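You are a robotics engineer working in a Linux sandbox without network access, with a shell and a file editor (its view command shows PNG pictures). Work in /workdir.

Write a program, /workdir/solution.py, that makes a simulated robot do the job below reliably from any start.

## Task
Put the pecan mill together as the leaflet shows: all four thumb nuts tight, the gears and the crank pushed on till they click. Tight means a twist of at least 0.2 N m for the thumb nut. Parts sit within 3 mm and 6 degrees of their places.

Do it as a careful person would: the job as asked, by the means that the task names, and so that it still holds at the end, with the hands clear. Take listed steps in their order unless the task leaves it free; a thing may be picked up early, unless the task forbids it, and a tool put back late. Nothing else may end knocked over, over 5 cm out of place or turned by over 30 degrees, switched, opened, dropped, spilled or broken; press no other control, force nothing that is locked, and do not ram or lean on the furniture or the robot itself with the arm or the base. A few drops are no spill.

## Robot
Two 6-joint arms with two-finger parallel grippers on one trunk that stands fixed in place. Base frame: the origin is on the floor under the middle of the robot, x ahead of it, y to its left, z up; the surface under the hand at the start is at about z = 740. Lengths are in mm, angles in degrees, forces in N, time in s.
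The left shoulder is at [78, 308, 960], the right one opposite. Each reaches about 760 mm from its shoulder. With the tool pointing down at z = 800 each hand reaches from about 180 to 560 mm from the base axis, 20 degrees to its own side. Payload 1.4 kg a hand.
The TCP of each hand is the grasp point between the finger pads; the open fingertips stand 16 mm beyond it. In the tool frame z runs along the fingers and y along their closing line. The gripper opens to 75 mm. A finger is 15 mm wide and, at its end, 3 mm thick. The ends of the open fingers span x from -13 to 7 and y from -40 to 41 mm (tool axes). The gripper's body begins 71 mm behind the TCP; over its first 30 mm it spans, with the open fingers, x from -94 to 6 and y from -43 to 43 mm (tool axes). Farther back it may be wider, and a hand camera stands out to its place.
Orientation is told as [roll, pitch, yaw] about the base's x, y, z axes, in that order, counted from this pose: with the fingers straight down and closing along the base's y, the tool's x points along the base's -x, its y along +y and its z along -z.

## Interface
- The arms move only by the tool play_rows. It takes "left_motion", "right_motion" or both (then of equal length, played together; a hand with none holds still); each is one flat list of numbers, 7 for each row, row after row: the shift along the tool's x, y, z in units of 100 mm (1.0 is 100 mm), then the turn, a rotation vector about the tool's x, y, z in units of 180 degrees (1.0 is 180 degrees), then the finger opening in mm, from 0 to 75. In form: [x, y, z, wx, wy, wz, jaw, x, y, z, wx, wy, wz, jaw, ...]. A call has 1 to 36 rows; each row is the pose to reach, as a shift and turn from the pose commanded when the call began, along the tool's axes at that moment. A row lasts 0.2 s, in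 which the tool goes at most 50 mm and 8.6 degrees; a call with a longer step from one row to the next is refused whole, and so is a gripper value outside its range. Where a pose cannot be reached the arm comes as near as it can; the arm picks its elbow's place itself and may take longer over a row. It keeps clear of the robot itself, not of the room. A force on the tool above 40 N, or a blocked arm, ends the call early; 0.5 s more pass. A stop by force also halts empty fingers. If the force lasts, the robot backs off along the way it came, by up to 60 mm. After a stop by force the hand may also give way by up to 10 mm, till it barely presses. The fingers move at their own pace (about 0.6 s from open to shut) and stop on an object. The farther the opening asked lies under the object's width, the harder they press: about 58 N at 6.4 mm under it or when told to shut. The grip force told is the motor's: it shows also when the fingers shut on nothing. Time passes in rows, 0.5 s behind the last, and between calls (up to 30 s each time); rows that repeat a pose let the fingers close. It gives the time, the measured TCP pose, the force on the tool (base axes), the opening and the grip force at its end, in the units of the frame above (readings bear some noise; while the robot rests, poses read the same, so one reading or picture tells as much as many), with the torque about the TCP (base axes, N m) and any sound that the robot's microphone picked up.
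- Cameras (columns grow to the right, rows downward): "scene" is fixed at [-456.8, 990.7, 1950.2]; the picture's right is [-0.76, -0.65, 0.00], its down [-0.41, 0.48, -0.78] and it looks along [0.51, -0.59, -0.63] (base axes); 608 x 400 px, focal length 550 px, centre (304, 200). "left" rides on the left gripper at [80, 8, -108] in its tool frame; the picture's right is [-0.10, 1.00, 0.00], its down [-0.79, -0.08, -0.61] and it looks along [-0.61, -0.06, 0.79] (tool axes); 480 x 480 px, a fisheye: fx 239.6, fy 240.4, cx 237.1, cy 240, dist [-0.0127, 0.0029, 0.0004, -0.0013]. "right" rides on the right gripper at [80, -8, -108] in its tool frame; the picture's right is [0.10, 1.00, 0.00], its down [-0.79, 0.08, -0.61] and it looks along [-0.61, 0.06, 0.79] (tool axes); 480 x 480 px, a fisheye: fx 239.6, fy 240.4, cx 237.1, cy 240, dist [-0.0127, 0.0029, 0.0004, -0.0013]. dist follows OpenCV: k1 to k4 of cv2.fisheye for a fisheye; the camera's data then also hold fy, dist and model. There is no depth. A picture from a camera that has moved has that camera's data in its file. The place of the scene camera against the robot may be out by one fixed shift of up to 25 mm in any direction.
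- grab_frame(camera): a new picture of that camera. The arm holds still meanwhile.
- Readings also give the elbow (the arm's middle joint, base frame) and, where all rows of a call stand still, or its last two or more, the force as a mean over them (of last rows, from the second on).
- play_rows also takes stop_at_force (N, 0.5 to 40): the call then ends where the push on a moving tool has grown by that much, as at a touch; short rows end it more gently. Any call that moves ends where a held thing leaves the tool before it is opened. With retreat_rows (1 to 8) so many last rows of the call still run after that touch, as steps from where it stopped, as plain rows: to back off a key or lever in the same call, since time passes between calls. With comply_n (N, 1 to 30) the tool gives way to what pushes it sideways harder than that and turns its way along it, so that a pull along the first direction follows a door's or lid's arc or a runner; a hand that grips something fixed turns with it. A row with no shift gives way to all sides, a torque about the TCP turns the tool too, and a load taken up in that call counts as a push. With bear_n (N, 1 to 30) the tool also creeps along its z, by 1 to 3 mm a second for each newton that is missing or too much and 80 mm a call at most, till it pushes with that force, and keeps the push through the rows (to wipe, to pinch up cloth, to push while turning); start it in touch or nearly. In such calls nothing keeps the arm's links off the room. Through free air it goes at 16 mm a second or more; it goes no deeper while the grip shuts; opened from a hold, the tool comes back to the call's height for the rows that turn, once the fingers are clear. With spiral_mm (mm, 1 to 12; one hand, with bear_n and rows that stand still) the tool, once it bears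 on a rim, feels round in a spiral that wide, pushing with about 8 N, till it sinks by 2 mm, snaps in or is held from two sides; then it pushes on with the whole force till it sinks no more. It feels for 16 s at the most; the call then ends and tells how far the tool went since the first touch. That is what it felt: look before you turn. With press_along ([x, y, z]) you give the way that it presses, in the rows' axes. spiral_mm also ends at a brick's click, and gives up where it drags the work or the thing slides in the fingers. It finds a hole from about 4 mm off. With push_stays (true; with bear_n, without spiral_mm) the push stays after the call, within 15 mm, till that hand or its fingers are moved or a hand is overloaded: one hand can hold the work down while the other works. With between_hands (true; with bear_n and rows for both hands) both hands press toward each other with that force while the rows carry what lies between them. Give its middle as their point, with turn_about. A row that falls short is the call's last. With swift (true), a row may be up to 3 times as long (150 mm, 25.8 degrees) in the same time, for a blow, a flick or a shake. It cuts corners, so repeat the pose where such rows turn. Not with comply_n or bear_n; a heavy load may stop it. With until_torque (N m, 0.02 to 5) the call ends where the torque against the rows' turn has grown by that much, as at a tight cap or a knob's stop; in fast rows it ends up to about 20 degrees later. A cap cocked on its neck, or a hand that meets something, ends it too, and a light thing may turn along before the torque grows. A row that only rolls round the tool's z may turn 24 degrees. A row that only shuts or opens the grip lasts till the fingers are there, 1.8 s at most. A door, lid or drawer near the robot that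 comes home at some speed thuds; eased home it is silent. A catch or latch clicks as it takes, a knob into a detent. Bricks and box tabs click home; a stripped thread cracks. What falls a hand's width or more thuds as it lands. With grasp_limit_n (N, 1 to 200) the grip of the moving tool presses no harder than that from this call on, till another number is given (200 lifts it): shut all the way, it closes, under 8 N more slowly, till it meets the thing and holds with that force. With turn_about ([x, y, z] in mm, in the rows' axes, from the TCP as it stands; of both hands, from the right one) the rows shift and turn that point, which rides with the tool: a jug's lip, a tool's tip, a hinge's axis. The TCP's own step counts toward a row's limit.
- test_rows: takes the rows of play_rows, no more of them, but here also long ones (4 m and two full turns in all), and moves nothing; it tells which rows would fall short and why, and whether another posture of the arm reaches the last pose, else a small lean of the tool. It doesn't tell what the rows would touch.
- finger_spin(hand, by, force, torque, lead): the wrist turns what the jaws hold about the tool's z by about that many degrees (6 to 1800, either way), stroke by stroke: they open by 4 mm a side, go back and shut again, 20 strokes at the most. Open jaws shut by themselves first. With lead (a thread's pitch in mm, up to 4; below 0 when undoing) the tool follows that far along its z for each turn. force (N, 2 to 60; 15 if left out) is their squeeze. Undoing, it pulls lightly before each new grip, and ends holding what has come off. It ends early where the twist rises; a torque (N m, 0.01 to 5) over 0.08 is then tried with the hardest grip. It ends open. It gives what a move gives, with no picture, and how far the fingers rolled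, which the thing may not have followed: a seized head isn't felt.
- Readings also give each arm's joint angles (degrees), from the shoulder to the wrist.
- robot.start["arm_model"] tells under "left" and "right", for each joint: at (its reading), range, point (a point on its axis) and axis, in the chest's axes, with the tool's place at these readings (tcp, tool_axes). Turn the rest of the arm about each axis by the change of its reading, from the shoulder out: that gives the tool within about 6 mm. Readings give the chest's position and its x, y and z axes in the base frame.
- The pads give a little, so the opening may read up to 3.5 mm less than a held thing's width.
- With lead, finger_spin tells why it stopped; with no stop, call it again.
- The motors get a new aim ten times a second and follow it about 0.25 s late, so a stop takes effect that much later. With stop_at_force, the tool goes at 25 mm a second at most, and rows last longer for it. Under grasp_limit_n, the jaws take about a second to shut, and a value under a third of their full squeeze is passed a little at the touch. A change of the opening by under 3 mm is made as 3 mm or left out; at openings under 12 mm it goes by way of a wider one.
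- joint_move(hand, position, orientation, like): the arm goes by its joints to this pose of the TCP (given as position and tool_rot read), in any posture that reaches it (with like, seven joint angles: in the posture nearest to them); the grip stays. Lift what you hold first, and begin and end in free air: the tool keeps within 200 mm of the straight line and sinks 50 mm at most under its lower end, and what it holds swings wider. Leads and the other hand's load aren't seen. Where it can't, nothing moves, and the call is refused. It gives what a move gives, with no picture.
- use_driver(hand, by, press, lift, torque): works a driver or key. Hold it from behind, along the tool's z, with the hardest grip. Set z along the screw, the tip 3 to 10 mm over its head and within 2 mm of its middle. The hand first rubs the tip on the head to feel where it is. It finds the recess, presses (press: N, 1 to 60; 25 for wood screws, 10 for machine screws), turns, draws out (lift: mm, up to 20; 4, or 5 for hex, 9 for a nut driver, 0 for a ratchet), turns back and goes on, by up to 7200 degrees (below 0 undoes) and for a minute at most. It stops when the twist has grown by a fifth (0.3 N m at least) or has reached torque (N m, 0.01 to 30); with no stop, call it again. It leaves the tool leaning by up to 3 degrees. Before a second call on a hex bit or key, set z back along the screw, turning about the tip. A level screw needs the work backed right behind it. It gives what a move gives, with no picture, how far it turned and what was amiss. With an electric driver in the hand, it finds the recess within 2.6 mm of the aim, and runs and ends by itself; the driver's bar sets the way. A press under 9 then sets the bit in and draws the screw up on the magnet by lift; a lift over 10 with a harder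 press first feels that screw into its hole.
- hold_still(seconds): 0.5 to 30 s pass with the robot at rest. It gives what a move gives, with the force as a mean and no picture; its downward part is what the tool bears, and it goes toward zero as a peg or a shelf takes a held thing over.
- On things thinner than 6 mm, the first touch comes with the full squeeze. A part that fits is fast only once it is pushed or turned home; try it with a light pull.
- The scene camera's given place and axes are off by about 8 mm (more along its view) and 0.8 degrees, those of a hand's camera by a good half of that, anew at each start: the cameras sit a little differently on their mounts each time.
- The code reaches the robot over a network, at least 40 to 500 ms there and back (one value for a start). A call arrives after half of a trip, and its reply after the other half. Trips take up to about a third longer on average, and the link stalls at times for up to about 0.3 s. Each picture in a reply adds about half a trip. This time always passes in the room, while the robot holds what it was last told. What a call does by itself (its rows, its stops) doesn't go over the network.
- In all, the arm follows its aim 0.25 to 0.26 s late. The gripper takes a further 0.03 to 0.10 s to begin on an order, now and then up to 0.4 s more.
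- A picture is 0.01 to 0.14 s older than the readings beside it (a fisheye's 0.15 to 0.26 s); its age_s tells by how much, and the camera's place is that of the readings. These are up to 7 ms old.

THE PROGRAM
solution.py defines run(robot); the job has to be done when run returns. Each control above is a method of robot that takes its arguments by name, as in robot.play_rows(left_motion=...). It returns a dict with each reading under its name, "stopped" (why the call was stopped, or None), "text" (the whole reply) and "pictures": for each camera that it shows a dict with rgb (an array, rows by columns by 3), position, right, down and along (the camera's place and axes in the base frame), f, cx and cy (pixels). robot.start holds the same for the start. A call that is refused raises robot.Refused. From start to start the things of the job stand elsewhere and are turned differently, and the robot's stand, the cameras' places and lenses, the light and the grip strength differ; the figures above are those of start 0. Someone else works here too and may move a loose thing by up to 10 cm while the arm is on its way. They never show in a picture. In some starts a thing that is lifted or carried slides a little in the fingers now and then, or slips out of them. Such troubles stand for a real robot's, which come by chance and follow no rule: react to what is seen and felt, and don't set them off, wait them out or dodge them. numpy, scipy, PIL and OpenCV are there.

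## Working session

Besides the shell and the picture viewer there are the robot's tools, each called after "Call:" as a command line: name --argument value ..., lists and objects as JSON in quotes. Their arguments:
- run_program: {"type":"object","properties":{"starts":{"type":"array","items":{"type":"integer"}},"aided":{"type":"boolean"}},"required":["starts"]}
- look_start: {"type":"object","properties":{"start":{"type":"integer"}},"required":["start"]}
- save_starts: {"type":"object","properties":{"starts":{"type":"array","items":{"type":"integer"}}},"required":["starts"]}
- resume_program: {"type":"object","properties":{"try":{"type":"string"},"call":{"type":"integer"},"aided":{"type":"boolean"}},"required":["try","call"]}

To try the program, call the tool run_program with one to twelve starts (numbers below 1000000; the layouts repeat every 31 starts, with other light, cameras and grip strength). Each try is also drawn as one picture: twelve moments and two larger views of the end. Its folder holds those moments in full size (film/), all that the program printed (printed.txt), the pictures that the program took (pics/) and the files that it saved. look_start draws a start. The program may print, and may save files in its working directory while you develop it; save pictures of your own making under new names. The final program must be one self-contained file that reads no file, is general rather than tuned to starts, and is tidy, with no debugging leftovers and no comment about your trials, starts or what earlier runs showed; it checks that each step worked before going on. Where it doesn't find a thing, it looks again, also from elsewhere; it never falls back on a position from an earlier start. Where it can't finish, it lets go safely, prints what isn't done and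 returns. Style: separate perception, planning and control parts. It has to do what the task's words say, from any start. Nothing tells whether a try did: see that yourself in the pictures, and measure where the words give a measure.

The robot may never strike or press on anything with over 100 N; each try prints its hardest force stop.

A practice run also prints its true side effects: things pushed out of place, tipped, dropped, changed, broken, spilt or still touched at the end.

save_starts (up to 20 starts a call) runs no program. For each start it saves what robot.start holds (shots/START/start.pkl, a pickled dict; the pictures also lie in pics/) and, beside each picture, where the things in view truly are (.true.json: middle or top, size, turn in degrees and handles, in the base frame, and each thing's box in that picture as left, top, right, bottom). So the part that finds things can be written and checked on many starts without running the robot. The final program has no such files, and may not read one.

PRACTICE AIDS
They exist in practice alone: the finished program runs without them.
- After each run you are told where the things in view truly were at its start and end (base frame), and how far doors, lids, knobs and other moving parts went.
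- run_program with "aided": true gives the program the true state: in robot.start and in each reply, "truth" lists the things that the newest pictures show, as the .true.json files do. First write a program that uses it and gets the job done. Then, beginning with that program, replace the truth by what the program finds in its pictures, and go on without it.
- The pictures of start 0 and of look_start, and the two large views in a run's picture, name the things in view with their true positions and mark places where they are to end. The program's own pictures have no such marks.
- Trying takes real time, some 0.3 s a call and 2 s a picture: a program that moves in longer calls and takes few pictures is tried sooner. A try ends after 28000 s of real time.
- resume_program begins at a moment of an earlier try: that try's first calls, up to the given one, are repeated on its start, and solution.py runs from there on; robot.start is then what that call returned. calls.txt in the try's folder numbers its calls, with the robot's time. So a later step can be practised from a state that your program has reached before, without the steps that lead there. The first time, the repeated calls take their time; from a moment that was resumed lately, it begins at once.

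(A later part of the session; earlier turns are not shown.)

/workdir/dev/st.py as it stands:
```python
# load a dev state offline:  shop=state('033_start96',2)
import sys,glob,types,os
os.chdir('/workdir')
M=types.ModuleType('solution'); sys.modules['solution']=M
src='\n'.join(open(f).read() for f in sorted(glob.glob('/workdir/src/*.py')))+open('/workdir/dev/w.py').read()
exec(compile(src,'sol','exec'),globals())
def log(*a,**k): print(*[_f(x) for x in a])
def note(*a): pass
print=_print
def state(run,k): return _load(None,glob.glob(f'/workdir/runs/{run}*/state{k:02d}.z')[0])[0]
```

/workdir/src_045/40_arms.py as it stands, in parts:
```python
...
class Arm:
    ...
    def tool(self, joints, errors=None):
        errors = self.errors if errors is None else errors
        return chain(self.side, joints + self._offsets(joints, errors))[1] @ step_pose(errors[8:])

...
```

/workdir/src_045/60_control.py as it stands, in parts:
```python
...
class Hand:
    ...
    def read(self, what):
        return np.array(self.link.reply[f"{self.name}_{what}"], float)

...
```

```bash
cd /workdir; cat src/52_transfer*
```

```text
# ---------------------------------------------------------------- planning: taking parts to their seats

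Pick = namedtuple("Pick", "cost arm grip part place jaw")  # place: the part's, turned as the grip wants it
Put = namedtuple("Put", "cost hold place taker")  # taker: the other hand's pick, or None if the part is laid down
NO_PUT = Put(np.inf, None, None, None)
PICK_SLACK, SEAT_SLACK = 14, 5  # by how much the fingers open beyond a part's width
BRACE_JAW = 18
USUAL_PUSH = 22.0  # N, to click a gear on


def before(seat, mill):
    """The robot and the mill, as it is when a seat's turn comes."""
    earlier = LEAFLET[:LEAFLET.index(seat)] if seat in LEAFLET else []
    return [(ROBOT, np.eye(4)), (FRAME, mill)] + [(other.kind.shape, mill @ other.place) for other in earlier]


def grip_strains(arm, grips, places, ways, slack, obstacles, wanted=True, least=1.0):
    """For each grip on a part and each place of the part, the strain of the way that goes with them."""
    strains = np.full((len(grips), len(places)), np.inf)
    tools, widths, _ = map(np.array, zip(*grips))
    for width in set(widths):
        some = np.flatnonzero((widths == width) & wanted)
        poses = (places @ tools[some, None]).reshape(-1, 4, 4)
        found = np.full(len(poses), np.inf)
        reached = np.flatnonzero(leeway(arm.joints(poses)) > 0) if len(some) else []
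        if len(reached):
            found[reached] = strain(arm, ways(poses[reached]), min(OPEN, width + slack), obstacles, least)
        strains[some] = found.reshape(len(some), len(places))
    return strains


def bench_strains(arm, grips, places, obstacles, wanted=True, least=1.0, slack=PICK_SLACK):
    def ways(tools):
        return np.concatenate([backed(tools, (0, 15, 35, 55)), shifted(tools, [40 * Z])], axis=1)

    return grip_strains(arm, grips, places, ways, slack, obstacles, wanted, least)


def bracing(push):
    """The force with which a hand holds the mill against a push."""
    return -push * np.clip(0.8 - 11.2 / np.linalg.norm(push), 0, 0.4) - 14 * Z


def braces(arm, mill, other, poses):
    """The poses at which a hand can hold the seated hopper, their strains, and their room from the other arm as it pushes at some poses.

    The robot keeps the arms' aims apart, which lie far beyond the hands then.
    """
    def bulk(one, joints):
        return np.concatenate([carried(one.tool(joints), hand_balls(BRACE_JAW)[-26::2]), arm_balls(one.side, joints)], axis=1)

    def room(a, b):
        gaps = cdist(a.reshape(-1, 4)[:, :3], b.reshape(-1, 4)[:, :3]) - a.reshape(-1, 4)[:, 3:] - b.reshape(-1, 4)[:, 3]
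        return gaps.reshape(a.shape[:2] + b.shape[:2]).min(axis=(1, 3))

    places, push = mill @ HOPPER_SEAT.place @ HOPPER.turns, USUAL_PUSH * mill[:3, 1]
    strains = bench_strains(arm, HOPPER.grips, places, before(HOPPER_SEAT, mill))
    tools = (places @ np.array([grip.tool for grip in HOPPER.grips])[:, None])[np.isfinite(strains)]
    holding, pushing = arm.joints(tools), other.joints(poses)
    aims = strained(arm.side, holding, bracing(push)), strained(other.side, pushing, push)
    rooms = np.minimum(room(bulk(arm, holding), bulk(other, pushing)) - 10, room(bulk(arm, aims[0]), bulk(other, aims[1])))
    return tools, strains[np.isfinite(strains)] + np.maximum(10 - leeway(aims[0]), 0) / 5, rooms


def plan_braces(arm, mill, other, tool):
    """Poses, in the mill's axes, at which a hand can steady the mill; first those far from the other arm."""
    tools, strains, rooms = braces(arm, mill, other, tool[None])
    return [inv(mill) @ tools[k] for k in np.argsort(strains - np.minimum(rooms[:, 0], 90) / 12) if rooms[k, 0] > -15]


def seat_strains(arm, grips, seat, mill, obstacles, wanted=True, least=1.0):
    steps = np.vstack([np.outer((0, 0.15, 0.3, 0.65), seat.lead * seat.out), seat.hover]) @ mill[:3, :3].T

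    def ways(tools):
        return np.concatenate([shifted(tools, steps), backed(tools, (20, 50))], axis=1)

    strains = grip_strains(arm, grips, mill @ seat.stops, ways, SEAT_SLACK, obstacles, wanted, least)
    if seat in PRESS_SEATS:
        tools = (mill @ seat.stops @ np.array([grip.tool for grip in grips])[:, None])[np.isfinite(strains)]
        room = braces(Arm(-arm.side, arm.mount), mill, arm, tools)[2].max(axis=0, initial=-30)
        strains[np.isfinite(strains)] += np.maximum(55 - room, 0) / 12
    return strains


def grip_costs(kind):
    return np.array([grip.cost for grip in kind.grips])


def seat_costs(arms, seat, mill, obstacles):
    """For each arm and each grip, what it takes to bring a part into its seat."""
    return np.array([seat_strains(arm, seat.kind.grips, seat, mill, obstacles, seat.serving).min(axis=1)
                     for arm in arms]) + grip_costs(seat.kind)


def onward_costs(arms, seat, bench, *without):
    """The costs of seating a part as the bench is now, but for some loose parts."""
    costs = seat_costs(arms, seat, bench.mill, bench.obstacles(*without))
    for arm, spurned in bench.spurned:
        costs[arms.index(arm), [grip is spurned for grip in seat.kind.grips]] += 5
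    return costs


def picks(arms, part, obstacles, onward=None):
    """The ways to pick a part up, the best first, given what each arm's grips cost from there on."""
    kind, found = part.kind, []
    places = part.place @ kind.turns
    shunned = part.shunned(places @ np.array([grip.tool for grip in kind.grips])[:, None])
    for arm, costs in zip(arms, [grip_costs(kind)] * len(arms) if onward is None else onward):
        strains = bench_strains(arm, kind.grips, places, obstacles, np.isfinite(costs)) + costs[:, None] + shunned
        found += [Pick(row.min(), arm, grip, part, places[row.argmin()], min(OPEN, grip.width + PICK_SLACK))
                  for grip, row in zip(kind.grips, strains) if row.min() < np.inf]
    return sorted(found, key=lambda pick: pick.cost)


def headroom(kind, place, tool, jaw):
    """How far open fingers can sink from a pose before they touch a lying part or the bench; None if that is far."""
    drops = np.arange(-3, 12.5, 0.5)
    floor = apply(place, kind.shape.corners)[:, 2].min()
    free = clearance(carried(shifted(tool[None], np.outer(drops, -Z))[0], hand_balls(jaw)), [(kind.shape, place)], floor=floor)
    return drops[np.argmax(free < 0.2)] if free[0] > 0.2 > free.min() else None


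def skewed_picks(arms, part, obstacles):
    """Picks for a part that no hand can meet squarely: the fingers come askew and turn it as they shut."""
    kind, found = part.kind, []
    around = obstacles + [(kind.shape, part.place)]
    for angle in range(12, kind.skew_limit + 1, 12):
        skews = np.array([shift(z=8) @ spin(axis, angle) @ shift(z=-8) for axis in circle(1, 0, 12)[:-1, [0, 2, 1]]])
        for grip in kind.grips:
            places = (part.place @ kind.turns[:, None] @ grip.tool @ skews @ inv(grip.tool)).reshape(-1, 4, 4)
            for arm in arms:
                row = bench_strains(arm, [grip], places, around, slack=PICK_SLACK + 0.6 * angle)[0] + grip.cost + angle / 8
                if row.min() < np.inf:
                    found.append(Pick(row.min(), arm, grip, part, places[row.argmin()], min(OPEN, grip.width + PICK_SLACK + 0.6 * angle)))
        if len(found) > 3:
            break
    return sorted(found, key=lambda pick: pick.cost)


def any_picks(arms, part, obstacles):
    return some_of(picks(arms, part, obstacles) or skewed_picks(arms, part, obstacles))


def some_of(holds, count=24):
    """The best holds and an even choice of the others."""
    return holds[:count // 3] + holds[count // 3::len(holds) // (count - count // 3) + 1]


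def resting_places(part, room, near):
    """Free places for a part to lie in, spot by spot, from a point outward. One that has tumbled may lie as it did."""
    kind = part.kind
    rests = [rest for rest in kind.rests if apply(rest.place, kind.shape.corners)[:, 2].min() < 10]
    rests += [rest for rest in kind.tumbles if rest.place[2, :3] @ part.place[2, :3] > 0.95]
    turned = np.array([spin(Z, yaw) @ rest.place for rest in rests for yaw in np.arange(0, max(rest.period, 1), 20)])
    outlines = carried(turned, kind.balls[::3])[..., :2]
    spots, rooms = CELLS[::3, ::3].reshape(-1, 2), room[::3, ::3].ravel()
    order = np.argsort(np.linalg.norm(spots - near, axis=1) - 2 * np.minimum(rooms, kind.shape.radius + 35))
    spots = spots[order[rooms[order] > 20]]
    while len(spots):
        spot, free = spots[0], room[cell_of(outlines + spots[0])].min(axis=1) > 16
        spots = spots[np.linalg.norm(spots - spot, axis=1) > 45 * free.any()]
        if free.any():
            yield shift(*spot, TABLE) @ turned[free]


def plan_rest(arms, holds, onward, room, near, obstacles, least=1.0):
    """The best of some holds and a place to lay the part down in, from where there are many ways to take it on."""
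    best, kind = NO_PUT, holds[0].part.kind
    for count, places in enumerate(resting_places(holds[0].part, room, near)):
        alike = (places[:, None] @ kind.turns).reshape(-1, 4, 4)
        there = np.full((len(holds), len(alike)), np.inf)
        for arm in arms:
            own = [k for k, hold in enumerate(holds) if hold.arm is arm]
            if own:
                there[own] = bench_strains(arm, [holds[k].grip for k in own], alike, obstacles, least=least)
        there += np.array([hold.cost for hold in holds])[:, None]
        reached = np.isfinite(there).any(axis=0).reshape(len(places), -1).any(axis=1).repeat(len(kind.turns))
        if reached.any():
            on = np.vstack([bench_strains(arm, kind.grips, alike[reached], obstacles, np.isfinite(costs)) + costs[:, None]
                            for arm, costs in zip(arms, onward)]).reshape(len(arms) * len(kind.grips), -1, len(kind.turns))
            costs = there[:, reached] - 0.5 * np.logaddexp.reduce(-2 * on, axis=(0, 2)).repeat(len(kind.turns))
            k, place = np.unravel_index(costs.argmin(), costs.shape)
            if costs[k, place] < best.cost:
                best = Put(costs[k, place], holds[k], alike[reached][place], None)
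        if best.cost < 3 + count or count > (24 if best.hold else 70):
            break
    return best


def offering_poses(arm):
    """Poses of a hand that holds a part out to the other one, above the mill."""
    tools = np.array([pose((x, y * arm.side, 1070), turn(Z, -yaw * arm.side) @ turn(Y, pitch) @ turn(Z, roll))
                      for x in (360, 440) for y in (-40, 40) for yaw in (0, 30, 60, 90)
                      for pitch in (70, 95, 120, 145) for roll in range(0, 360, 20)])
    return tools[leeway(arm.joints(tools)) > 8]


def finger_sweep(tool, width, jaw):
    """A hand's balls as it holds a part at a pose, and as it comes or goes with its fingers open."""
    return np.array([carried(tool, hand_balls(width)), *carried(backed(tool[None], (0, 25, 55))[0], hand_balls(jaw))])


def plan_meeting(arms, kind, hold, onward, obstacles):
    """A place in the air where the other hand can take a held part with a grip that takes it on."""
    giver, taker = arms if hold.arm is arms[0] else arms[::-1]
    costs = onward[arms.index(taker)]
    ways = [(costs[k], kind.grips[k], turn_) for k in some_of([k for k in np.argsort(costs) if costs[k] < np.inf])
            for turn_ in kind.turns[::len(kind.turns) // 12 or 1]]
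    giving = np.vstack(finger_sweep(hold.grip.tool, hold.grip.width, min(OPEN, hold.grip.width + 8)))
    offers, options = offering_poses(giver), []
    for cost, grip, turn_ in ways:
        jaw = min(OPEN, grip.width + PICK_SLACK)
        room = clearance(finger_sweep(turn_ @ grip.tool, grip.width, jaw), [(Balls(giving), np.eye(4))], floor=-np.inf).min()
        if room > 5:
            places = offers @ inv(hold.grip.tool) @ turn_
            free = leeway(taker.joints(backed(places @ grip.tool, (0, 55)))).min(axis=1)
            options += [(cost + 12 / room + 20 / free[k], offers[k], grip, places[k], jaw) for k in np.argsort(-free)[:4] if free[k] > 6]
    for cost, offer, grip, place, jaw in sorted(options, key=lambda option: option[0])[:40]:
        body = arm_body(giver.side, giver.joints(offer), offer, hand_balls(OPEN)[-26:], 10)
        strains = (strain(giver, backed(offer[None], (0, 50)), OPEN, obstacles, 10)
                   + strain(taker, backed((place @ grip.tool)[None], (0, 25, 55)), jaw, obstacles + [body], 10))
        if strains[0] < np.inf:
            place_ = offer @ inv(hold.grip.tool)
            return Put(hold.cost + cost + strains[0], hold, place_, Pick(cost, taker, grip, Part(kind, place_), place, jaw))
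    return NO_PUT


def relay_costs(arms, part, onward, obstacles):
    """For each arm and some of a part's grips, what it takes to hand the part over to a grip that takes it on."""
    kind, costs = part.kind, np.full(np.shape(onward), np.inf)
    for side, arm in enumerate(arms):
        for k in some_of(list(np.argsort(grip_costs(kind))), 15):
            costs[side, k] = plan_meeting(arms, kind, Pick(0, arm, kind.grips[k], part, None, 0), onward, obstacles).cost
    return costs


def plan_regrasp(arms, bench, holds, onward, obstacles, least=1.0):
    """How to come from one of some holds to a grip that takes a part on: by way of the bench, or from hand to hand."""
    part = holds[0].part
    kind, near = part.kind, (part.place[:2, 3] + (380, 0)) / 2
    kept_free = footprint((LANE, bench.mill)) & (kind is not BOX and BOX_SEAT not in bench.seated)
    room = bench.room([part], np.any([kept_free] + [np.linalg.norm(CELLS - tool[:2, 3], axis=-1) < 25 for tool in part.tried], axis=0))
    for relayed in (False, True):
        costs = relay_costs(arms, part, onward, obstacles) if relayed else onward
        best = NO_PUT if kind in ROLLERS else plan_rest(arms, holds, costs, room, near, obstacles, least)
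        for hold in some_of(holds, 9):
            if best.cost > 9 + 9 * relayed:
                best = min(best, plan_meeting(arms, kind, hold, costs, obstacles), key=lambda put: put.cost)
        if best.hold:
            return best
    later = np.where(np.isfinite(onward).any(axis=1, keepdims=True), 16, 26) + grip_costs(kind)
    if all((kind.rests[0].place @ hold.grip.tool)[2, 2] > 0.3 for hold in holds):  # from below: the other hand has to set it upright
        for hold in some_of(holds, 9):
            if (put := plan_meeting(arms, kind, hold, np.where(kind.handy, later, np.inf), obstacles)).hold:
                return put
    return plan_rest(arms, holds, np.minimum(onward, later), room, near, obstacles, least)


def plan_fetch(arms, bench, seat):
    """The pick that starts a part on its way to a seat, straight if that can be and has not failed; None if there is none."""
    parts = [part for part in bench.loose if part.kind is seat.kind]
    onward = onward_costs(arms, seat, bench, *parts)
    for clutter in (bench.clutter, []) if onward.min() < np.inf else ():
        straight = min((pick for part in parts for pick in picks(arms, part, bench.obstacles(part) + clutter, onward)[:1]),
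                       key=lambda pick: pick.cost, default=None)
        if straight and (straight.part.strikes < 2 or straight.cost < 6):
            return straight
        for part in parts:
            holds = any_picks(arms, part, bench.obstacles(part) + clutter)
            put = plan_regrasp(arms, bench, holds, onward, bench.obstacles(part) + clutter) if holds else NO_PUT
            if put.hold and (put.taker or sum(gap(put.place, put.hold.place)) > 30):
                return put.hold
        if straight:
            return straight
    return None


def find_blocker(arms, bench, seat):
    """A loose part without which the next one could be picked up and seated."""
    parts = [part for part in bench.loose if part.kind is seat.kind]
    spots = [part.place for part in parts] + [bench.mill @ shift(*seat.out * seat.lead) @ seat.place]
    for other in sorted(bench.loose, key=lambda other: min(gap(other.place, spot)[0] for spot in spots))[:len(parts) + 5]:
        if (seat_costs(arms, seat, bench.mill, bench.obstacles(other, *parts)).min() < np.inf
                and any(any_picks(arms, part, bench.obstacles(other, part)) for part in parts if part is not other)):
            return other
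    return None


Rake = namedtuple("Rake", "cost arm tool step")
RAKE_HOVER = 10


def summit(shape, place):
    """A spot on the top of a lying thing: near its middle, and rather toward the middle of the bench."""
    offsets = np.mgrid[-60:61:2, -60:61:2, 0:1].reshape(3, -1).T
    spots = np.r_[apply(place, shape.centre)[:2], apply(place, shape.corners)[:, 2].max()] + offsets
    ratings = np.linalg.norm(offsets, axis=1) + 0.8 * np.linalg.norm(spots[:, :2] - (420, 0), axis=1)
    return spots[np.argmin(ratings + 99 * (shape.depth(apply(inv(place), spots - 4 * Z)) > 0))]


def plan_rake(arms, bench, part):
    """A stroke of a shut hand that, pressing on a part's top, draws it to where it can be picked up; or None."""
    shape, obstacles = part.kind.shape, bench.obstacles(part)
    tools = np.array([pose(summit(shape, part.place), turn(Z, yaw)) @ shift(7, 0, 2) @ spin(Y, 90 + slope) @ spin(Z, roll) @ shift(z=-15.5)
                      for yaw in range(0, 360, 15) for slope in (22, 28, 36, 45, 55) for roll in range(0, 360, 90)])
    room, rakes = bench.room([part]), []
    for step in (length * turn(Z, angle) @ X for angle in range(0, 360, 30) for length in (45, 75)):
        lane = room[footprint((shape, part.place), (shape, shift(*step) @ part.place))].min()
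        ways = shifted(tools, [0 * Z, step / 2, step, step + 30 * Z])
        ways = np.concatenate([backed(shift(z=RAKE_HOVER) @ tools, (55, 0)), ways], axis=1)
        for arm in arms:
            costs = strain(arm, ways, 0, obstacles) + tools[:, :3, 2] @ (2 * unit(step) - 3 * Z) + 12 / (lane + 4) + part.shunned(tools)
            rakes.append(Rake(costs.min(), arm, tools[costs.argmin()], step))
    rakes = [rake for rake in sorted(rakes, key=lambda rake: rake.cost) if rake.cost < np.inf]
    for plan in (picks, any_picks):
        for rake in rakes[:12]:
            if plan(arms, Part(part.kind, shift(*0.7 * rake.step) @ part.place), obstacles):
                return rake
    return next(iter(rakes), None)


def best_stop(hold, seat, bench):
    """The place in its seat, in the mill's axes, that a part is brought to the most easily as it is held; or None."""
    if not seat.serves(hold.meant) or gap(hold.meant.tool, hold.grip.tool)[1] > 15 and seat in PRESS_SEATS:
        return None
    strains = sum(seat_strains(hold.arm, [grip], seat, bench.mill, bench.obstacles(), least=least)[0] / 2
                  for grip, least in ((hold.meant, -0.3), (hold.grip, -2.5)))
    hanging = 1 - seat.stops[:, 2, 1] if seat.kind is CRANK else 0
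    return seat.stops[np.argmin(strains + hanging)] if strains.min() < np.inf else None


Sweep = namedtuple("Sweep", "rating arm tools entry")  # the hand comes down from above one of the poses
SWEEP_STEP, SWEEP_JAW, SWEEP_HOVER = 7.5, 34, 30


def plan_sweep(arms, seat, mill, obstacles):
    """The hand and its poses, in the mill's axes, for the best clockwise stroke on a nut that has come down."""
    best = Sweep(-np.inf, None, None, 0)
    turns = np.array([spin(Z, -angle) for angle in np.arange(0, 450, SWEEP_STEP)])
    for grip in [g for g in pinches((0, 0, 11), Y, 26, ((0, 0, 8.5),)) if g.tool[2, 2] < -0.7]:
        tools = seat.place @ turns @ grip.tool
        for arm in arms:
            strains, entries = [strain(arm, shifted(mill @ tools, np.outer(heights, Z)), SWEEP_JAW, obstacles, least)
                                for heights, least in (((0, 8), 2.0), ((18, SWEEP_HOVER), 0.0))]
            smooth, run = abs(np.diff(arm.joints(mill @ tools), axis=0, prepend=0)).max(axis=1) < 4 * SWEEP_STEP, 0
            for k in range(len(tools)):
                run = (run * smooth[k] + 1) * np.isfinite(strains[k])
                length = min(run, 12)
                first = k + 1 - (run + length) // 2
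                chosen = slice(first, first + length)
                if length > 3 and entries[chosen].min() < np.inf:
                    rating = np.log(length - 2) - 0.9 * np.arccos(-grip.tool[2, 2]) - 0.1 * strains[chosen].mean()
                    if rating > best.rating:
                        best = Sweep(rating, arm, tools[chosen], entries[chosen].argmin())
    return best
```

```bash
cd /workdir; cat src/50_planning*; sed -n '/^class Hand/,$p' src/60_control*
```

```text
# ---------------------------------------------------------------- planning: clearances, grips and routes

ROBOT = Shape([Piece(p.corners) for p in [box((-90, 171), (-455, 455), (810, 910)), box((-80, 85), (-90, 90), (890, 1700))]
               + [barrel(80, (890, 1040), arm_base(side)[:2]) for side in SIGNS]])  # with the distance that it keeps from itself
BARRED = 1e4  # the cost of a step that is not clear


class Balls:
    """Balls as an obstacle."""

    def __init__(self, balls):
        self.balls = balls
        self.corners = np.vstack([balls[:, :3] - balls[:, 3:], balls[:, :3] + balls[:, 3:]])

    def depth(self, points):
        return (cdist(points, self.balls[:, :3]) - self.balls[:, 3]).min(axis=1)


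def arm_balls(side, joints):
    """Balls along the forearm and the wrist, and round the wrist's motor."""
    stations, radii = (1, 1.25, 1.5, 1.75, 2, 2.5, 3.5, 4), (52, 52, 52, 52, 52, 52, 36, 37)
    centres = np.maximum(1 - abs(np.subtract.outer(stations, range(5))), 0) @ chain(side, joints)[0]
    return np.concatenate([centres, np.broadcast_to(np.c_[list(radii)], centres.shape[:-1] + (1,))], axis=-1)


def arm_body(side, joints, tool, balls, margin=20.0):
    """An arm with its hand's balls as an obstacle to the other arm. The robot keeps a margin round the bulky parts."""
    balls = np.vstack([carried(tool, balls), arm_balls(side, joints)])
    balls[:, 3] += margin * (balls[:, 3] > 12.5)
    return Balls(balls), np.eye(4)


def clearance(balls, obstacles, enough=30.0, floor=TABLE):
    """For each set of balls its least distance from the bench top and the obstacles (shapes with their places)."""
    least = np.minimum(enough, (balls[..., 2] - balls[..., 3]).min(axis=-1) - floor)
    low, high = (balls[..., :3] - balls[..., 3:]).min(axis=1) - enough, (balls[..., :3] + balls[..., 3:]).max(axis=1) + enough
    for shape, place in obstacles:
        corners = apply(place, shape.corners)
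        sets = np.flatnonzero((least > -3) & np.all((low < corners.max(0)) & (high > corners.min(0)), axis=1))
        if len(sets):
            local, radii = apply(inv(place), balls[sets, :, :3]), balls[sets, :, 3]
            room = np.maximum(shape.corners.min(0) - local, local - shape.corners.max(0)).max(axis=-1) - radii
            near = room < least[sets, None]
            room[near] = np.maximum(room[near], shape.depth(local[near]) - radii[near])
            least[sets] = np.minimum(least[sets], room.min(axis=-1))
    return least


def strain(arm, ways, jaw, obstacles, least=1.0):
    """How awkward each way (a row of tool poses) is for an arm: infinite where it cannot be gone. The first obstacle is the robot."""
    joints = arm.joints(ways)
    room = leeway(joints).min(axis=-1) - np.where(np.ptp(joints, axis=-2).max(axis=-1) > 70, 99, 0)
    free = np.where(room > max(1.5 + least, 0.5), 30.0, -99.0)
    for k in range(ways.shape[1]):
        left = np.flatnonzero(free > least)
        for some in np.array_split(left, len(left) // 200 + 1) if len(left) else ():
            balls = np.concatenate([carried(ways[some, k], hand_balls(jaw)), arm_balls(arm.side, joints[some, k])], axis=1)
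            free[some] = np.minimum(free[some], clearance(balls, obstacles))
    costs, clear = np.full(len(ways), np.inf), free > least
    if clear.any():
        spare = clearance(arm_balls(arm.side, joints[clear, 0]), obstacles[1:], floor=0)  # the links' places are known but roughly
        costs[clear] = 8 / np.maximum(room[clear], 1) + 4 / (free[clear] - least + 1.5) + (30 - spare) ** 2 / 200
    return costs


def shifted(tools, steps):
    """Each tool pose moved by each of the steps (base axes)."""
    return np.array([shift(*step) for step in steps]) @ tools[:, None]


def backed(tools, distances):
    """Each tool pose drawn back along its fingers by each of the distances."""
    return tools[:, None] @ np.array([shift(z=-d) for d in distances])


def joint_line(a, b):
    """Joint positions, two degrees apart, from one to another."""
    return np.linspace(a, b, int(abs(np.subtract(b, a)).max() / 2) + 2)


def route(arm, start, goal, balls, obstacles, bumps, chance, laden):
    """Joint waypoints to a goal that keep a hand's balls clear, and by how much their room falls short of ample.

    Bumps are joint positions at which the arm has been stopped. A laden hand keeps low. The waypoints are None if no way is found.
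    """
    def room(joints):
        free = clearance(np.concatenate([carried(arm.tool(joints), balls), arm_balls(arm.side, joints)], axis=1), obstacles)
        return np.min([free] + [2 * abs(joints - bump).max(axis=1) - 6 for bump in bumps], axis=0)

    @lru_cache(maxsize=None)
    def rate(a, b):
        steps = joint_line(a, b)
        needs = np.min([end + 1.5 * abs(steps - joints).max(axis=1) - 2 for end, joints in zip(ends, (start, goal))], axis=0)
        free = room(steps)
        lack = np.maximum(np.minimum(needs, 25) - free, 0)
        high = np.maximum(arm.tool(steps)[:, 2, 3] - max(ceiling, TABLE + 110), 0).sum() / 25 if laden else 0
        return np.sum(lack ** 2) / 4 + high + BARRED * np.sum(free < np.minimum(needs, 4)), lack.max()

    def cost(way, limit=np.inf):
        total = np.linalg.norm(np.diff(way, axis=0), axis=1).sum() + 10 * len(way)
        for leg in sorted(zip(way, way[1:]), key=lambda leg: np.linalg.norm(np.subtract(*leg))):
            total += rate(*leg)[0] if total < limit else 0
        return total

    def exits(end):
        tool = arm.tool(end)
        steps = [70 * Z, 150 * Z, 220 * Z, -70 * tool[:3, 2], 150 * Z - 70 * unit((tool[:3, 3] - arm_base(arm.side)) * (1, 1, 0))]
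        legs = [[end - lift * np.eye(6)[1]] for lift in (8, 18, 32)]
        legs += [arm.joints(shifted(tool[None], [step / 2, step])[0]) for step in steps]
        return [[end]] + [[end, *leg] for leg in legs if leeway(np.array(leg)).min() > min(2, leeway(end))]

    def detour(way):
        k = chance.integers(1, len(way))
        joints = np.add(way[k - 1], chance.random() * np.subtract(way[k], way[k - 1]))
        joints += chance.normal((0, -0.7, 0, 0, 0, 0)) * chance.choice((5, 14))
        return [*way[:k], np.clip(joints, LIMITS[:, 0] + 3, LIMITS[:, 1] - 3), *way[k + chance.integers(1 + (k + 1 < len(way))):]]

    ends, ceiling, best = room(np.array([start, goal])), arm.tool(np.array([start, goal]))[:, 2, 3].max(), (np.inf, None)
    ways = [out + in_[::-1] for out in exits(start) for in_ in exits(goal)]
    for count in range(len(ways) + 200):
        if count >= len(ways) and best[0] < cost(best[1], 0) + (30 if count < len(ways) + 50 else BARRED):
            break
        way = [tuple(joints) for joints in (ways[count] if count < len(ways) else detour(best[1]))]
        best = min(best, (cost(way, best[0]), way), key=lambda option: option[0])
    return np.array(best[1][1:]) if best[0] < BARRED else None, max(rate(*leg)[1] for leg in zip(best[1], best[1][1:]))


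SURVEY = np.array([[-28, 11, 99, 71, 90, -28], [-21, 40, 57, 71, 89, 59], [14, 38, 60, 67, 91, -76],
                   [42, 32, 68, 68, 91, -28], [26, 39, 58, 68, 89, 66], [21, 7, 103, 70, 90, 21]], float)
PARK = np.array([-45, 0, 105, 70, 90, -15], float)
OVERHEAD = 955.0


Outlook = namedtuple("Outlook", "distances pitches lowest")
GAZE = Outlook((250, 300, 360), (-50, -35, -20, -5, 10), TABLE + 120)
CLOSE = GAZE._replace(distances=(170, 220, 280))
SIDELONG = Outlook((165, 195), (-57, -46, -35), TABLE + 55)


def lookouts(arm, target, outlook):
    """Joint positions at which a hand's camera sees a spot clear of the fingers."""
    sight = np.array([-0.31, 0, 0.95])
    tools = np.array([pose(target, turn(Z, yaw) @ turn(Y, 180 + pitch) @ turn(X, roll)) @ shift(*-far * sight - arm.mount[:3, 3])
                      for yaw in range(0, 360, 20) for pitch in outlook.pitches for roll in (-30, -15, 0, 15, 30)
                      for far in outlook.distances])
    joints = arm.joints(tools)
    balls = np.concatenate([carried(tools, hand_balls(75)), arm_balls(arm.side, joints)], axis=1)
    return joints[(leeway(joints) > 6) & ((balls[..., 2] - balls[..., 3]).min(axis=1) > outlook.lowest - 18)]


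def spread_out(choices, taken, count):
    """So many of the choices, each as unlike the taken ones as can be."""
    taken = list(taken)
    for _ in range(count if len(choices) else 0):
        taken.append(choices[np.linalg.norm(choices[:, None] - np.array(taken), axis=2).min(axis=1).argmax()])
        yield taken[-1]
class Hand:
    """One arm and its gripper. Poses are true ones.

    Rows count from `aim`, which is what the soft joints were last told. It is `adrift` while it is known but roughly.
    """

    def __init__(self, link, name):
        self.link, self.name, self.side, self.jaw, self.hold = link, name, SIDES[name], OPEN, None
        self.aim, self.goal, self.adrift, self.trim = self.joints, self.joints, True, np.zeros(6)
        self.bumps, self.lookouts = [], []  # joint positions at which it has been stopped, and from which it has looked round
        self.arm = Arm(self.side, inv(self.read_pose) @ camera_pose(link.reply["pictures"][name]))

    def read(self, what):
        return np.array(self.link.reply[f"{self.name}_{what}"], float)

    @property
    def read_pose(self):
        rotation = Rotation.from_euler("xyz", self.read("tool_rot"), degrees=True).as_matrix()
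        return pose(self.read("position"), rotation * (-1, 1, -1))

    @property
    def joints(self):
        told = np.delete(self.read("joint angles"), 2)
        return told + np.clip(np.nan_to_num(solve(self.side, self.read_pose) - told), -0.05, 0.05)

    @property
    def tool(self):
        return self.arm.tool(self.joints)

    @property
    def lag(self):
        return gap(self.tool, self.arm.tool(self.goal))[0]

    @property
    def width(self):
        return float(self.read("grip_width"))

    def twist(self, axis):
        """The torque that the hand bears about the z axis of a pose."""
        lever = (self.tool - axis)[:3, 3] / 1000
        return (self.read("wrist_torque") + np.cross(lever, self.read("force"))) @ axis[:3, 2]

    def rows(self, aims, jaws):
        here = inv(chain(self.side, self.aim)[1])
        steps = pose_step(here @ chain(self.side, np.array(aims))[1])
        return np.c_[steps / (100, 100, 100, 180, 180, 180), jaws].ravel().tolist()

    def fine_steps(self, aims, last, millimetres=48.0, degrees=8.4):
        """For each aim the steps through joint space, each short enough for a row, that lead to it."""
        steps = []
        for aim in aims:
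            for count in range(1, 200):
                way = last + np.linspace(0, 1, count + 1)[:, None] * (aim - last)
                tools = chain(self.side, way)[1]
                far, wide = gap(tools[:-1], tools[1:])
                if far.max() < millimetres and wide.max() < degrees:
                    break
            steps.append(way[1:])
            last = aim
        return steps

    def play(self, aims, jaw=None):
        """Runs through joint aims, with one opening for all or for each."""
        steps = self.fine_steps(np.clip(aims, LIMITS[:, 0], LIMITS[:, 1]), self.aim)
        jaws = np.broadcast_to(np.clip(self.jaw if jaw is None else jaw, 0, OPEN), len(steps))
        aims, jaws = np.vstack(steps), np.repeat(jaws, [len(s) for s in steps])
        for k in range(0, len(aims), 36):
            rows = slice(k, k + 36)
            stop = self.link.play(**{f"{self.name}_motion": self.rows(aims[rows], jaws[rows])})
            if stop:
                log("  STOP", self.name, "at", self.joints, "rows", aims[rows][0], aims[rows][-1], [l for l in self.link.reply["text"].splitlines() if "reach" in l or "stop" in l][:2])  #D
                self.note_stop(stop, np.vstack([self.aim, aims[rows]]), jaws[rows])
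                raise Stopped(f"the {self.name} arm stopped: {stop}")
            self.aim, self.jaw = aims[rows][-1], float(jaws[rows][-1])

    def note_stop(self, stop, aims, jaws):
        """Works out what the arm has last been told when rows through some aims have ended early."""
        row = min(int(re.findall(r"row (\d+)", f"{stop} row {len(jaws)}")[0]), len(jaws))
        self.aim, self.goal, self.jaw, self.adrift = self.joints, self.joints, float(jaws[row - 1]), True
        if not self.link.reply["stopped"]:  # the row has fallen short
            way = np.linspace(aims[row - 1], aims[row], 11)
            self.aim = way[np.linalg.norm(way - self.joints, axis=1).argmin()]
        self.anchor(self.straining(self.joints, np.zeros(3)))

    def anchor(self, aim):
        """Sets an aim near by outright, if the robot allows it."""
        if self.link.move(self.name, chain(self.side, aim)[1], aim):
            log("  anchor", self.name, self.aim - aim, self.joints - aim)  #D
            self.aim, self.adrift = aim, False

    def straining(self, joints, force, torque=(0, 0, 0)):
        """The aim at which the arm bears its load at a joint position, and exerts a force and a torque."""
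        if np.isnan(joints).any():
            raise Awkward(f"the {self.name} arm is too short")
        weight, centre = self.hold.load if self.hold else (0.0, np.zeros(3))
        lever = chain(self.side, joints)[1][:3, :3] @ centre / 1000
        return strained(self.side, joints, force + weight * Z, torque + np.cross(lever, weight * Z)) + self.trim

    def follow(self, way, force=(0, 0, 0), jaw=None):
        """Runs through joint positions, aiming beyond each by the joints' friction."""
        aims, at, lead = [], self.joints, np.zeros(6)
        for joints in way:
            moving = abs(joints - at) > 0.08
            at, lead = np.where(moving, joints, at), np.where(moving, np.sign(joints - at) * FRICTION, lead)
            aims.append(self.straining(joints, force) + lead)
        self.goal = np.array(way[-1])
        self.play(aims, jaw)

    def travel(self, waypoints, jaw=None, pace=35.0):
        """Goes through joint waypoints, so many mm a row, slowing down at each. The fingers move on the later half of the way."""
        self.trim, way = np.zeros(6), [self.goal]
        if self.adrift:
            self.anchor(self.straining(self.joints, np.zeros(3)))
        for steps in self.fine_steps(waypoints, self.goal, pace, pace / 5.4):
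            way += list(steps[:-1])
            way += [way[-1] + (steps[-1] - way[-1]) * share for share in (0.55, 0.8, 0.93, 1.0)]
        self.follow(way[1:], jaw=None if jaw is None else np.where(np.arange(1, len(way)) < len(way) / 2, self.jaw, jaw))
        if self.adrift or self.lag > 15:
            self.anchor(self.aim)
        if self.lag > 30:
            self.goal = self.joints
            raise Stopped(f"the {self.name} arm is held back")

    def retrace(self, waypoints):
        """Takes note of where the arm has been stopped on a way, and goes back a little along it."""
        steps = np.vstack([joint_line(a, b) for a, b in zip(waypoints, waypoints[1:])])
        self.bumps.append(self.joints)
        self.travel([steps[max(np.linalg.norm(steps - self.joints, axis=1).argmin() - 8, 0)]], pace=14)

    def glide(self, *tools, pace=4.0, **options):
        """Moves the tool straight through poses, so many mm a row."""
        way = []
        for start, end in zip([self.arm.tool(self.goal), *tools], tools):
            far, wide = gap(start, end)
            way += [blend(start, end, s) for s in np.linspace(0, 1, int(max(far, 2 * wide) / pace) + 2)[1:]]
        self.follow(self.arm.joints(np.array(way + way[-1:])), **options)

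    def arrive(self, tool, way_in, within=0.8):
        """Comes to a pose along a short way, again and again, trimming the aim by what it misses."""
        across = np.eye(3) - 0.75 * np.outer(unit(way_in), unit(way_in))
        for _ in range(4):
            self.glide(shift(*-way_in) @ tool, tool, pace=3)
            if np.linalg.norm(across @ (self.tool - tool)[:3, 3]) < within:
                break
            self.trim = np.clip(self.trim + 0.8 * (self.goal - self.joints), -1, 1)

    def lean(self, tool, force, torque=(0, 0, 0)):
        """Builds up a push at a pose."""
        goal = self.arm.joints(tool)
        last, aim, self.goal = self.aim, self.straining(goal, force, torque), goal
        self.play([last + (aim - last) * min(1, k / 4) for k in range(1, 7)])

    def relax(self):
        """Stops pushing, where the hand is."""
        self.trim = np.zeros(6)
        with suppress(Stopped):
            self.lean(self.tool, np.zeros(3))

    def grip(self, jaw):
        self.play([self.aim] * 2, jaw)

    def withdraw(self, distance=50.0):
        """Draws back along the fingers, as far as the arm allows."""
        tools = backed(self.arm.tool(self.goal)[None], np.linspace(0, distance, 11))[0]
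        free = (leeway(self.arm.joints(tools)) > 0) & (clearance(carried(tools, hand_balls(OPEN)), [(ROBOT, np.eye(4))], floor=0) > -3)
        with suppress(Stopped):
            self.glide(tools[max(np.cumprod(free).sum() - 1, 0)], pace=6)

    def release(self, jaw):
        """Lets go of something that stands firm, and draws back."""
        self.relax()
        with suppress(Stopped):
            self.grip(jaw)
        self.withdraw()

    def look(self):
        return View(self.link.picture(self.name), self.arm, self.width)


class Hold:
    """A part in a hand: the grip as it was meant, as it was taken, and as the newest picture shows it."""

    def __init__(self, arm, part, grip, miss):
        self.arm, self.part, self.kind, self.meant = arm, part, part.kind, grip
        self.taken = grip.tool @ step_pose(miss * (1, 0, 1, 0, 1, 0))  # shutting fingers centre a part and square it
        self.grip, self.cost, self.matches, self.lost = grip._replace(tool=self.taken), 0.0, [], False
        self.doubt = 2.0 if part.kind in (WHITE, BLUE) else 1.0  # bearings show only their narrow sides

    @property
    def load(self):
        return self.kind.weight, apply(inv(self.grip.tool), self.kind.shape.centre)
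```

```bash
cd /workdir; cat > /tmp/t2.py <<'EOF'
exec(open('/workdir/dev/st.py').read())
import re
shop=state('045_start175',1)
for f in sorted(glob.glob('runs/04[1-5]*/log.txt')):
    L=open(f).read().splitlines()
    for i,l in enumerate(L):
        if 'STOP' in l and ('blocked' in l or 'blocked' in ' '.join(L[i+1:i+4])):
            v=[np.array(x.split(),float) for x in re.findall(r'\[([-\d. ]+)\]',l)[:3]]
            arm=shop.hands['right' in l.split('at')[0]].arm
            T=arm.tool(v[0]); cam=(T@arm.mount)[:3,3]
            tr=[x for x in L[i+1:i+6] if 'TROUBLE' in x]
            print(f[5:17],l.split()[0],l.split()[2],v[0],'tcp',T[:3,3].round(),'z',T[:3,2].round(1),'cam',cam.round(),re.findall(r'row \d+',l)[:1],(tr[0].split('@')[-1][-45:] if tr else ''))
EOF
python3 /tmp/t2.py; grep -m1 -A3 "STOP left" runs/045_start175/log.txt | cut -c1-400
```

```text
041_start137 4636 right [ 25.9  66.6  76.5 -52.7  34.9  -3.6] tcp [566. 100. 873.] z [0.1 1.  0. ] cam [570.  -8. 794.] ['row 6'] recover>stand_mill>drag>lean>play
041_start139 330 right [ -0.8  67.4  34.3  66.8  39.5 -94. ] tcp [ 640. -204.  868.] z [ 0.2  0.8 -0.6] cam [ 649. -336.  881.] ['row 10'] 
041_start139 3223 right [22.2 80.3 30.2  9.7 89.9 -4.3] tcp [732. -22. 828.] z [ 0.8  0.4 -0.4] cam [617. -87. 808.] ['row 8'] fetch>take>feel_down>arrive>glide>follow>play
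041_start139 3467 right [23.6 92.8 14.  24.5 95.4  2. ] tcp [704. -26. 752.] z [ 0.8  0.3 -0.6] cam [581. -78. 757.] ['row 1'] h>take>close_in>go>retrace>travel>follow>play
041_start139 3471 right [23.3 96.  -0.2 36.1 95.   8.1] tcp [699. -26. 784.] z [ 0.8  0.3 -0.6] cam [573. -70. 790.] ['row 7'] h>take>close_in>go>retrace>travel>follow>play
041_start139 3473 right [23.5 94.   6.8 26.4 95.5  1.7] tcp [716. -23. 785.] z [ 0.8  0.3 -0.5] cam [593. -75. 781.] ['row 6'] h>take>close_in>go>retrace>travel>follow>play
041_start139 3500 right [ 31.5  76.2   1.4  26.9 125.1 104.1] tcp [ 716.   40. 1103.] z [ 1.  -0.1 -0.1] cam [ 612.  121. 1121.] ['row 36'] ke_way>rake_in>close_in>go>travel>follow>play
041_start139 3523 right [ 30.2  87.4   0.5  28.8 120.2  95.2] tcp [728.  45. 952.] z [ 0.9 -0.  -0.3] cam [620. 120. 972.] ['row 27'] ake_in>close_in>go>retrace>travel>follow>play
041_start139 3544 right [ 29.8  85.4   2.9  20.8 117.8  91. ] tcp [735.  51. 986.] z [ 1.   0.  -0.2] cam [622. 121. 995.] ['row 2'] ke_way>rake_in>close_in>go>travel>follow>play
041_start139 3562 right [ 27.9  85.7   0.6  29.9 121.5 107.9] tcp [744.  13. 978.] z [ 0.9 -0.1 -0.3] cam [ 645.   96. 1013.] ['row 35'] ke_way>rake_in>close_in>go>travel>follow>play
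043_start144 2251 right [ 20.5  37.3 134.7 -63.9  46.5  -9.1] tcp [451. -33. 850.] z [ 0.4  0.9 -0.2] cam [ 410. -146.  793.] ['row 6'] recover>stand_mill>drag>lean>play
043_start147 1774 right [-12.1  28.9 133.   39.2  80.8  34.8] tcp [ 258. -286.  765.] z [-0.2  0.2 -1. ] cam [ 227. -263.  893.] ['row 10'] put_in>fetch>take>feel_down>glide>follow>play
044_start155 1135 left [ 32.1  60.6  28.2  65.4  48.8 -96. ] tcp [544. -84. 959.] z [-0.  -0.7 -0.7] cam [611.  22. 998.] ['row 5'] put_in>insert>glide>follow>play
044_start155 1161 left [ 32.   52.6  42.9  76.8  49.2 -90.2] tcp [473. -37. 933.] z [-0.2 -0.6 -0.8] cam [544.  68. 968.] ['row 26'] 
044_start161 1864 left [ 47.3  40.8 117.7 -29.8 101.5  11.7] tcp [430. -53. 784.] z [ 0.7 -0.4 -0.5] cam [322.  21. 777.] ['row 10'] put_in>fetch>take>feel_down>glide>follow>play
044_start161 1886 left [ 46.4  39.8 115.8 -20.4  99.8  11. ] tcp [423. -41. 777.] z [ 0.7 -0.4 -0.6] cam [317.  35. 785.] ['row 6'] fetch>take>feel_down>arrive>glide>follow>play
044_start165 1616 right [ 47.   41.1 108.3  -1.4  74.7 -19.4] tcp [363.  76. 765.] z [ 0.2  0.6 -0.8] cam [333. -49. 800.] ['row 5'] fetch>take>feel_down>arrive>glide>follow>play
045_start173 942 left [  0.8  54.8  40.7  80.2  52.1 -88.8] tcp [580. 234. 919.] z [ 0.1 -0.6 -0.8] cam [585. 359. 959.] ['row 13'] 
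045_start173 947 left [  0.6  54.2  41.3  80.3  51.4 -87.3] tcp [577. 234. 921.] z [ 0.1 -0.6 -0.8] cam [580. 359. 960.] ['row 17'] 
045_start173 968 left [  0.8  54.1  41.7  80.5  51.6 -88.4] tcp [575. 233. 920.] z [ 0.1 -0.6 -0.8] cam [581. 358. 959.] ['row 17'] 
045_start175 348 left [ 28.4   7.1 124.5  32.9 115.5  89.9] tcp [392. 162. 879.] z [ 0.5  0.3 -0.8] cam [309.  73. 930.] ['row 12'] put_in>insert>go>travel>follow>play
045_start175 355 left [ 28.3   7.2 124.6  32.2 115.5  89.5] tcp [393. 161. 879.] z [ 0.5  0.3 -0.8] cam [310.  74. 929.] ['row 9'] put_in>insert>go>travel>follow>play
045_start175 361 left [ 28.7   8.1 125.3  32.2 116.5  90.6] tcp [390. 164. 871.] z [ 0.5  0.3 -0.8] cam [308.  74. 920.] ['row 9'] put_in>insert>go>travel>follow>play
  348   STOP left at [28.4 7.1 124.5 32.9 115.5 89.9] rows [21.1 4.5 115.7 43.9 98.3 75.5] [33.5 17.9 128.6 36.4 97.0 79.2] [stops so far: 1 stopped in row 12 (left hand): the arm was blocked; the commanded pose is now the measured one]
  349   anchor left [-0.0 0.2 0.2 0.5 -0.3 -0.1] [0.2 -1.0 -0.6 2.2 0.4 0.1]
  352 TROUBLE the left arm stopped: stopped in row 12 (left hand): the arm was blocked; the commanded pose is now the measured one @put_in>insert>go>travel>follow>play
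  352 insert catch box left z [0.1 0.1 -1.0]
```

```bash
cd /workdir; cat dev/tumb.py; sed -n '28,80p' runs/045_start175/log.txt | cut -c1-200
```

```text
__name__='x'; exec(open('/workdir/dev/dry.py').read()); __name__='__main__'
def case(a):
    name,t,pos,yaw=a; kind=K[name]
    A,M,P,B=pickle.load(open('/workdir/data/full70.pkl','rb')); arms=[Arm(s,a[0]) for s,a in zip((1,-1),A)]
    b=Bench(flat_pose(405,-100,-15,TABLE)); seat=first_seat(kind)
    for s in (LEAFLET[:LEAFLET.index(seat)] if seat in LEAFLET else []): b.seated[s]=s.place
    b.add(kind,flat_pose(*pos,yaw,TABLE)@kind.tumbles[t].place); b.top|=(CELLS[...,0]>280)&(abs(CELLS[...,1])<560); b.chart(np.ones(CELLS.shape[:2],bool)); OUT.clear(); PEND.clear()
    s=object.__new__(Shop); s.link=L(); s.hands=[FH(nm,a) for nm,a in zip(SIDES,arms)]; s.arms=arms; s.bench=b; s.chance=np.random.default_rng(0)
    s.calibration=types.SimpleNamespace(doubt=lambda v,p:0); s.lacking=lambda:({} if b.loose or holder(s) else {kind:1}); t0=time.process_time()
    try: put_in(s,seat); r='ok'
    except Trouble as e: r='FAIL '+str(e)[:14]
    return name,t,r+':'+''.join(o[0] for o in OUT),round(time.process_time()-t0)
import multiprocessing as mp
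names=sys.argv[1:]
C=[(k.name,t,pos,yaw) for k in KIT if any(n in k.name for n in names) for t in range(len(k.tumbles)) if not os.environ.get("T") or f"{k.name[:5]}{t}" in os.environ["T"] for pos,yaw in (((420,200),0),((540,120),100),((380,-350),200),((560,-330),300))]
with mp.Pool(int(os.environ.get('J',2))) as p: R=p.map(case,C,1)
for i in range(0,len(R),4): _print(R[i][0],R[i][1],-K[R[i][0]].tumbles[R[i][1]].place[2,:3].round(1),[r[2:] for r in R[i:i+4]])
  270   drag [-1.3 1.2 -0.5] 0.2 [-1.8 0.9 -0.3] [4.2 1.6 -8.0] 5.9 [[[408.0 25.0 824.0] -123.0 0]]
  272   drag [-0.7 3.6 0.5] -0.1 [-1.8 1.4 -0.3] [3.0 2.7 -8.6] 5.9 [[[405.0 21.0 824.0] -127.0 0]]
  274   drag [-0.2 1.3 -1.2] 0.2 [-1.7 1.5 -0.3] [5.1 1.4 -7.1] 5.9 [[[404.0 21.0 824.0] -129.0 0]]
  276   drag [0.3 0.7 -0.6] 0.2 [-1.6 1.6 -0.3] [4.7 1.8 -7.9] 5.9 [[[401.0 20.0 824.0] -134.0 0]]
  279   drag [0.9 0.3 -0.4] 0.2 [-1.2 1.6 -0.4] [5.1 0.7 -7.6] 5.9 [[[399.0 19.0 824.0] -137.0 0]]
  285   mill left 0.71 [-4.0 4.8 0.1 0.2 -0.2 1.3]
  285 shove [424.0 21.0] -136 2 []
  285 STEP 2 putting the catch box in calls 110 cpu 38
  285 take catch box [280.0 192.0 740.0] 1 cost 1.1 jaw 17.2 z [-0.1 0.2 -1.0]
  292   see catch box 1.17 [0.2 -3.3 -0.3 0.4 0.0 0.0]
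  295   see catch box 1.06 [0.6 -0.7 0.2 -0.1 0.8 -0.1]
  298   shut [0.7 -1.6 0.6 0.1 0.1 0.2] w 3.2
  300   held 0.77  [1.4 0.7 -0.6 0.4 0.4 0.0] w 3.2
  300 lay catch box [568.0 396.0 740.0]
  312   held 0.68  [0.3 0.9 0.3 0.3 1.6 0.7] w 3.2
  316   down [1.2 -1.0 0.6 -0.4 -0.1 -0.0]
  323 take catch box [568.0 396.0 740.0] 1 cost 3.1 jaw 17.2 z [0.2 0.1 -1.0]
  327   see catch box 1.21 [3.5 -0.1 -0.3 0.6 -0.1 -1.6]
  329   see catch box 1.27 [0.2 -1.6 -0.9 0.4 -0.2 -0.0]
  333   shut [-0.0 0.1 -1.7 0.0 0.0 0.0] w 3.2
  335   held 0.74  [0.4 -0.8 -0.1 -0.0 0.2 0.3] w 3.2
  335 insert catch box left z [0.1 0.1 -1.0]
  348   STOP left at [28.4 7.1 124.5 32.9 115.5 89.9] rows [21.1 4.5 115.7 43.9 98.3 75.5] [33.5 17.9 128.6 36.4 97.0 79.2] [stops so far: 1 stopped in row 12 (left hand): the arm was blocked; the com
  349   anchor left [-0.0 0.2 0.2 0.5 -0.3 -0.1] [0.2 -1.0 -0.6 2.2 0.4 0.1]
  352 TROUBLE the left arm stopped: stopped in row 12 (left hand): the arm was blocked; the commanded pose is now the measured one @put_in>insert>go>travel>follow>play
  352 insert catch box left z [0.1 0.1 -1.0]
  355   STOP left at [28.3 7.2 124.6 32.2 115.5 89.5] rows [20.1 6.3 116.6 41.8 96.3 77.6] [33.5 17.9 128.6 36.4 97.9 79.2] [stops so far: 2 stopped in row 9 (left hand): the arm was blocked; the comm
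  356   anchor left [0.0 0.2 0.2 0.5 -0.2 -0.1] [0.1 -0.5 -0.1 1.6 0.1 0.1]
  358 TROUBLE the left arm stopped: stopped in row 9 (left hand): the arm was blocked; the commanded pose is now the measured one @put_in>insert>go>travel>follow>play
  358 insert catch box left z [0.1 0.1 -1.0]
  361   STOP left at [28.7 8.1 125.3 32.2 116.5 90.6] rows [20.1 6.3 116.6 41.8 96.3 77.6] [33.5 17.9 128.6 36.4 97.9 79.2] [stops so far: 3 stopped in row 9 (left hand): the arm was blocked; the comm
  362   anchor left [-0.0 0.2 0.2 0.5 -0.3 -0.1] [-0.2 -0.5 -0.1 1.1 -0.4 -0.1]
  365 TROUBLE the left arm stopped: stopped in row 9 (left hand): the arm was blocked; the commanded pose is now the measured one @put_in>insert>go>travel>follow>play
  365 put back catch box
  434   inspect 5 [[[570.0 397.3 740.0] [0.0 -0.0 10.0] 1.32] [[568.7 398.5 783.9] [0.0 0.0 -10.0] 1.38]] [[[550.0 391.0 762.0] -160.0 0]]
  434 search 0 3 [[catch box [570.0 397.0 740.0] 1.32]] doubtful []
  434 take catch box [569.0 399.0 784.0] 1 cost 6.0 jaw 30 z [0.0 0.0 -1.0]
  442   see catch box 1.34 [1.5 -2.4 0.1 0.3 0.1 0.3]
  444   see catch box 1.31 [-0.8 0.1 0.1 0.8 0.3 0.1]
  448   shut [-0.1 -0.4 -1.5 0.3 -0.1 0.1] w 16.0
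  450   held 0.71  [-3.4 1.2 0.4 1.3 3.3 -0.8] w 16.0
  450 hand over catch box to grip 3.2
  458   held 0.72  [-1.5 0.4 -2.9 0.9 0.9 0.3] w 16.0
  466   see catch box 1.1 [-0.0 -0.6 0.1 0.2 1.3 1.4]
  468   see catch box 1.13 [1.8 -1.8 -0.9 -0.9 -1.2 -1.2]
  480   shut [1.5 1.8 -0.2 0.0 -0.3 0.2] w 0.0
  480   missed [0.9 2.7 0.9 -0.2 -0.3 0.4]
  484 TROUBLE the fingers have missed the catch box @put_in>fetch>regrasp>hand_over>seize
  486 hand over catch box to grip 3.2
  490   held 0.44 SLID [1.4 0.9 -2.8 -4.0 -25.8 0.5] w 16.0
  490 TROUBLE the catch box has slid in the fingers @put_in>fetch>regrasp>hand_over
  492 hand over catch box to grip 3.2
  496   held 0.68  [-0.9 -0.7 0.7 -1.7 -0.1 0.6] w 16.0
```

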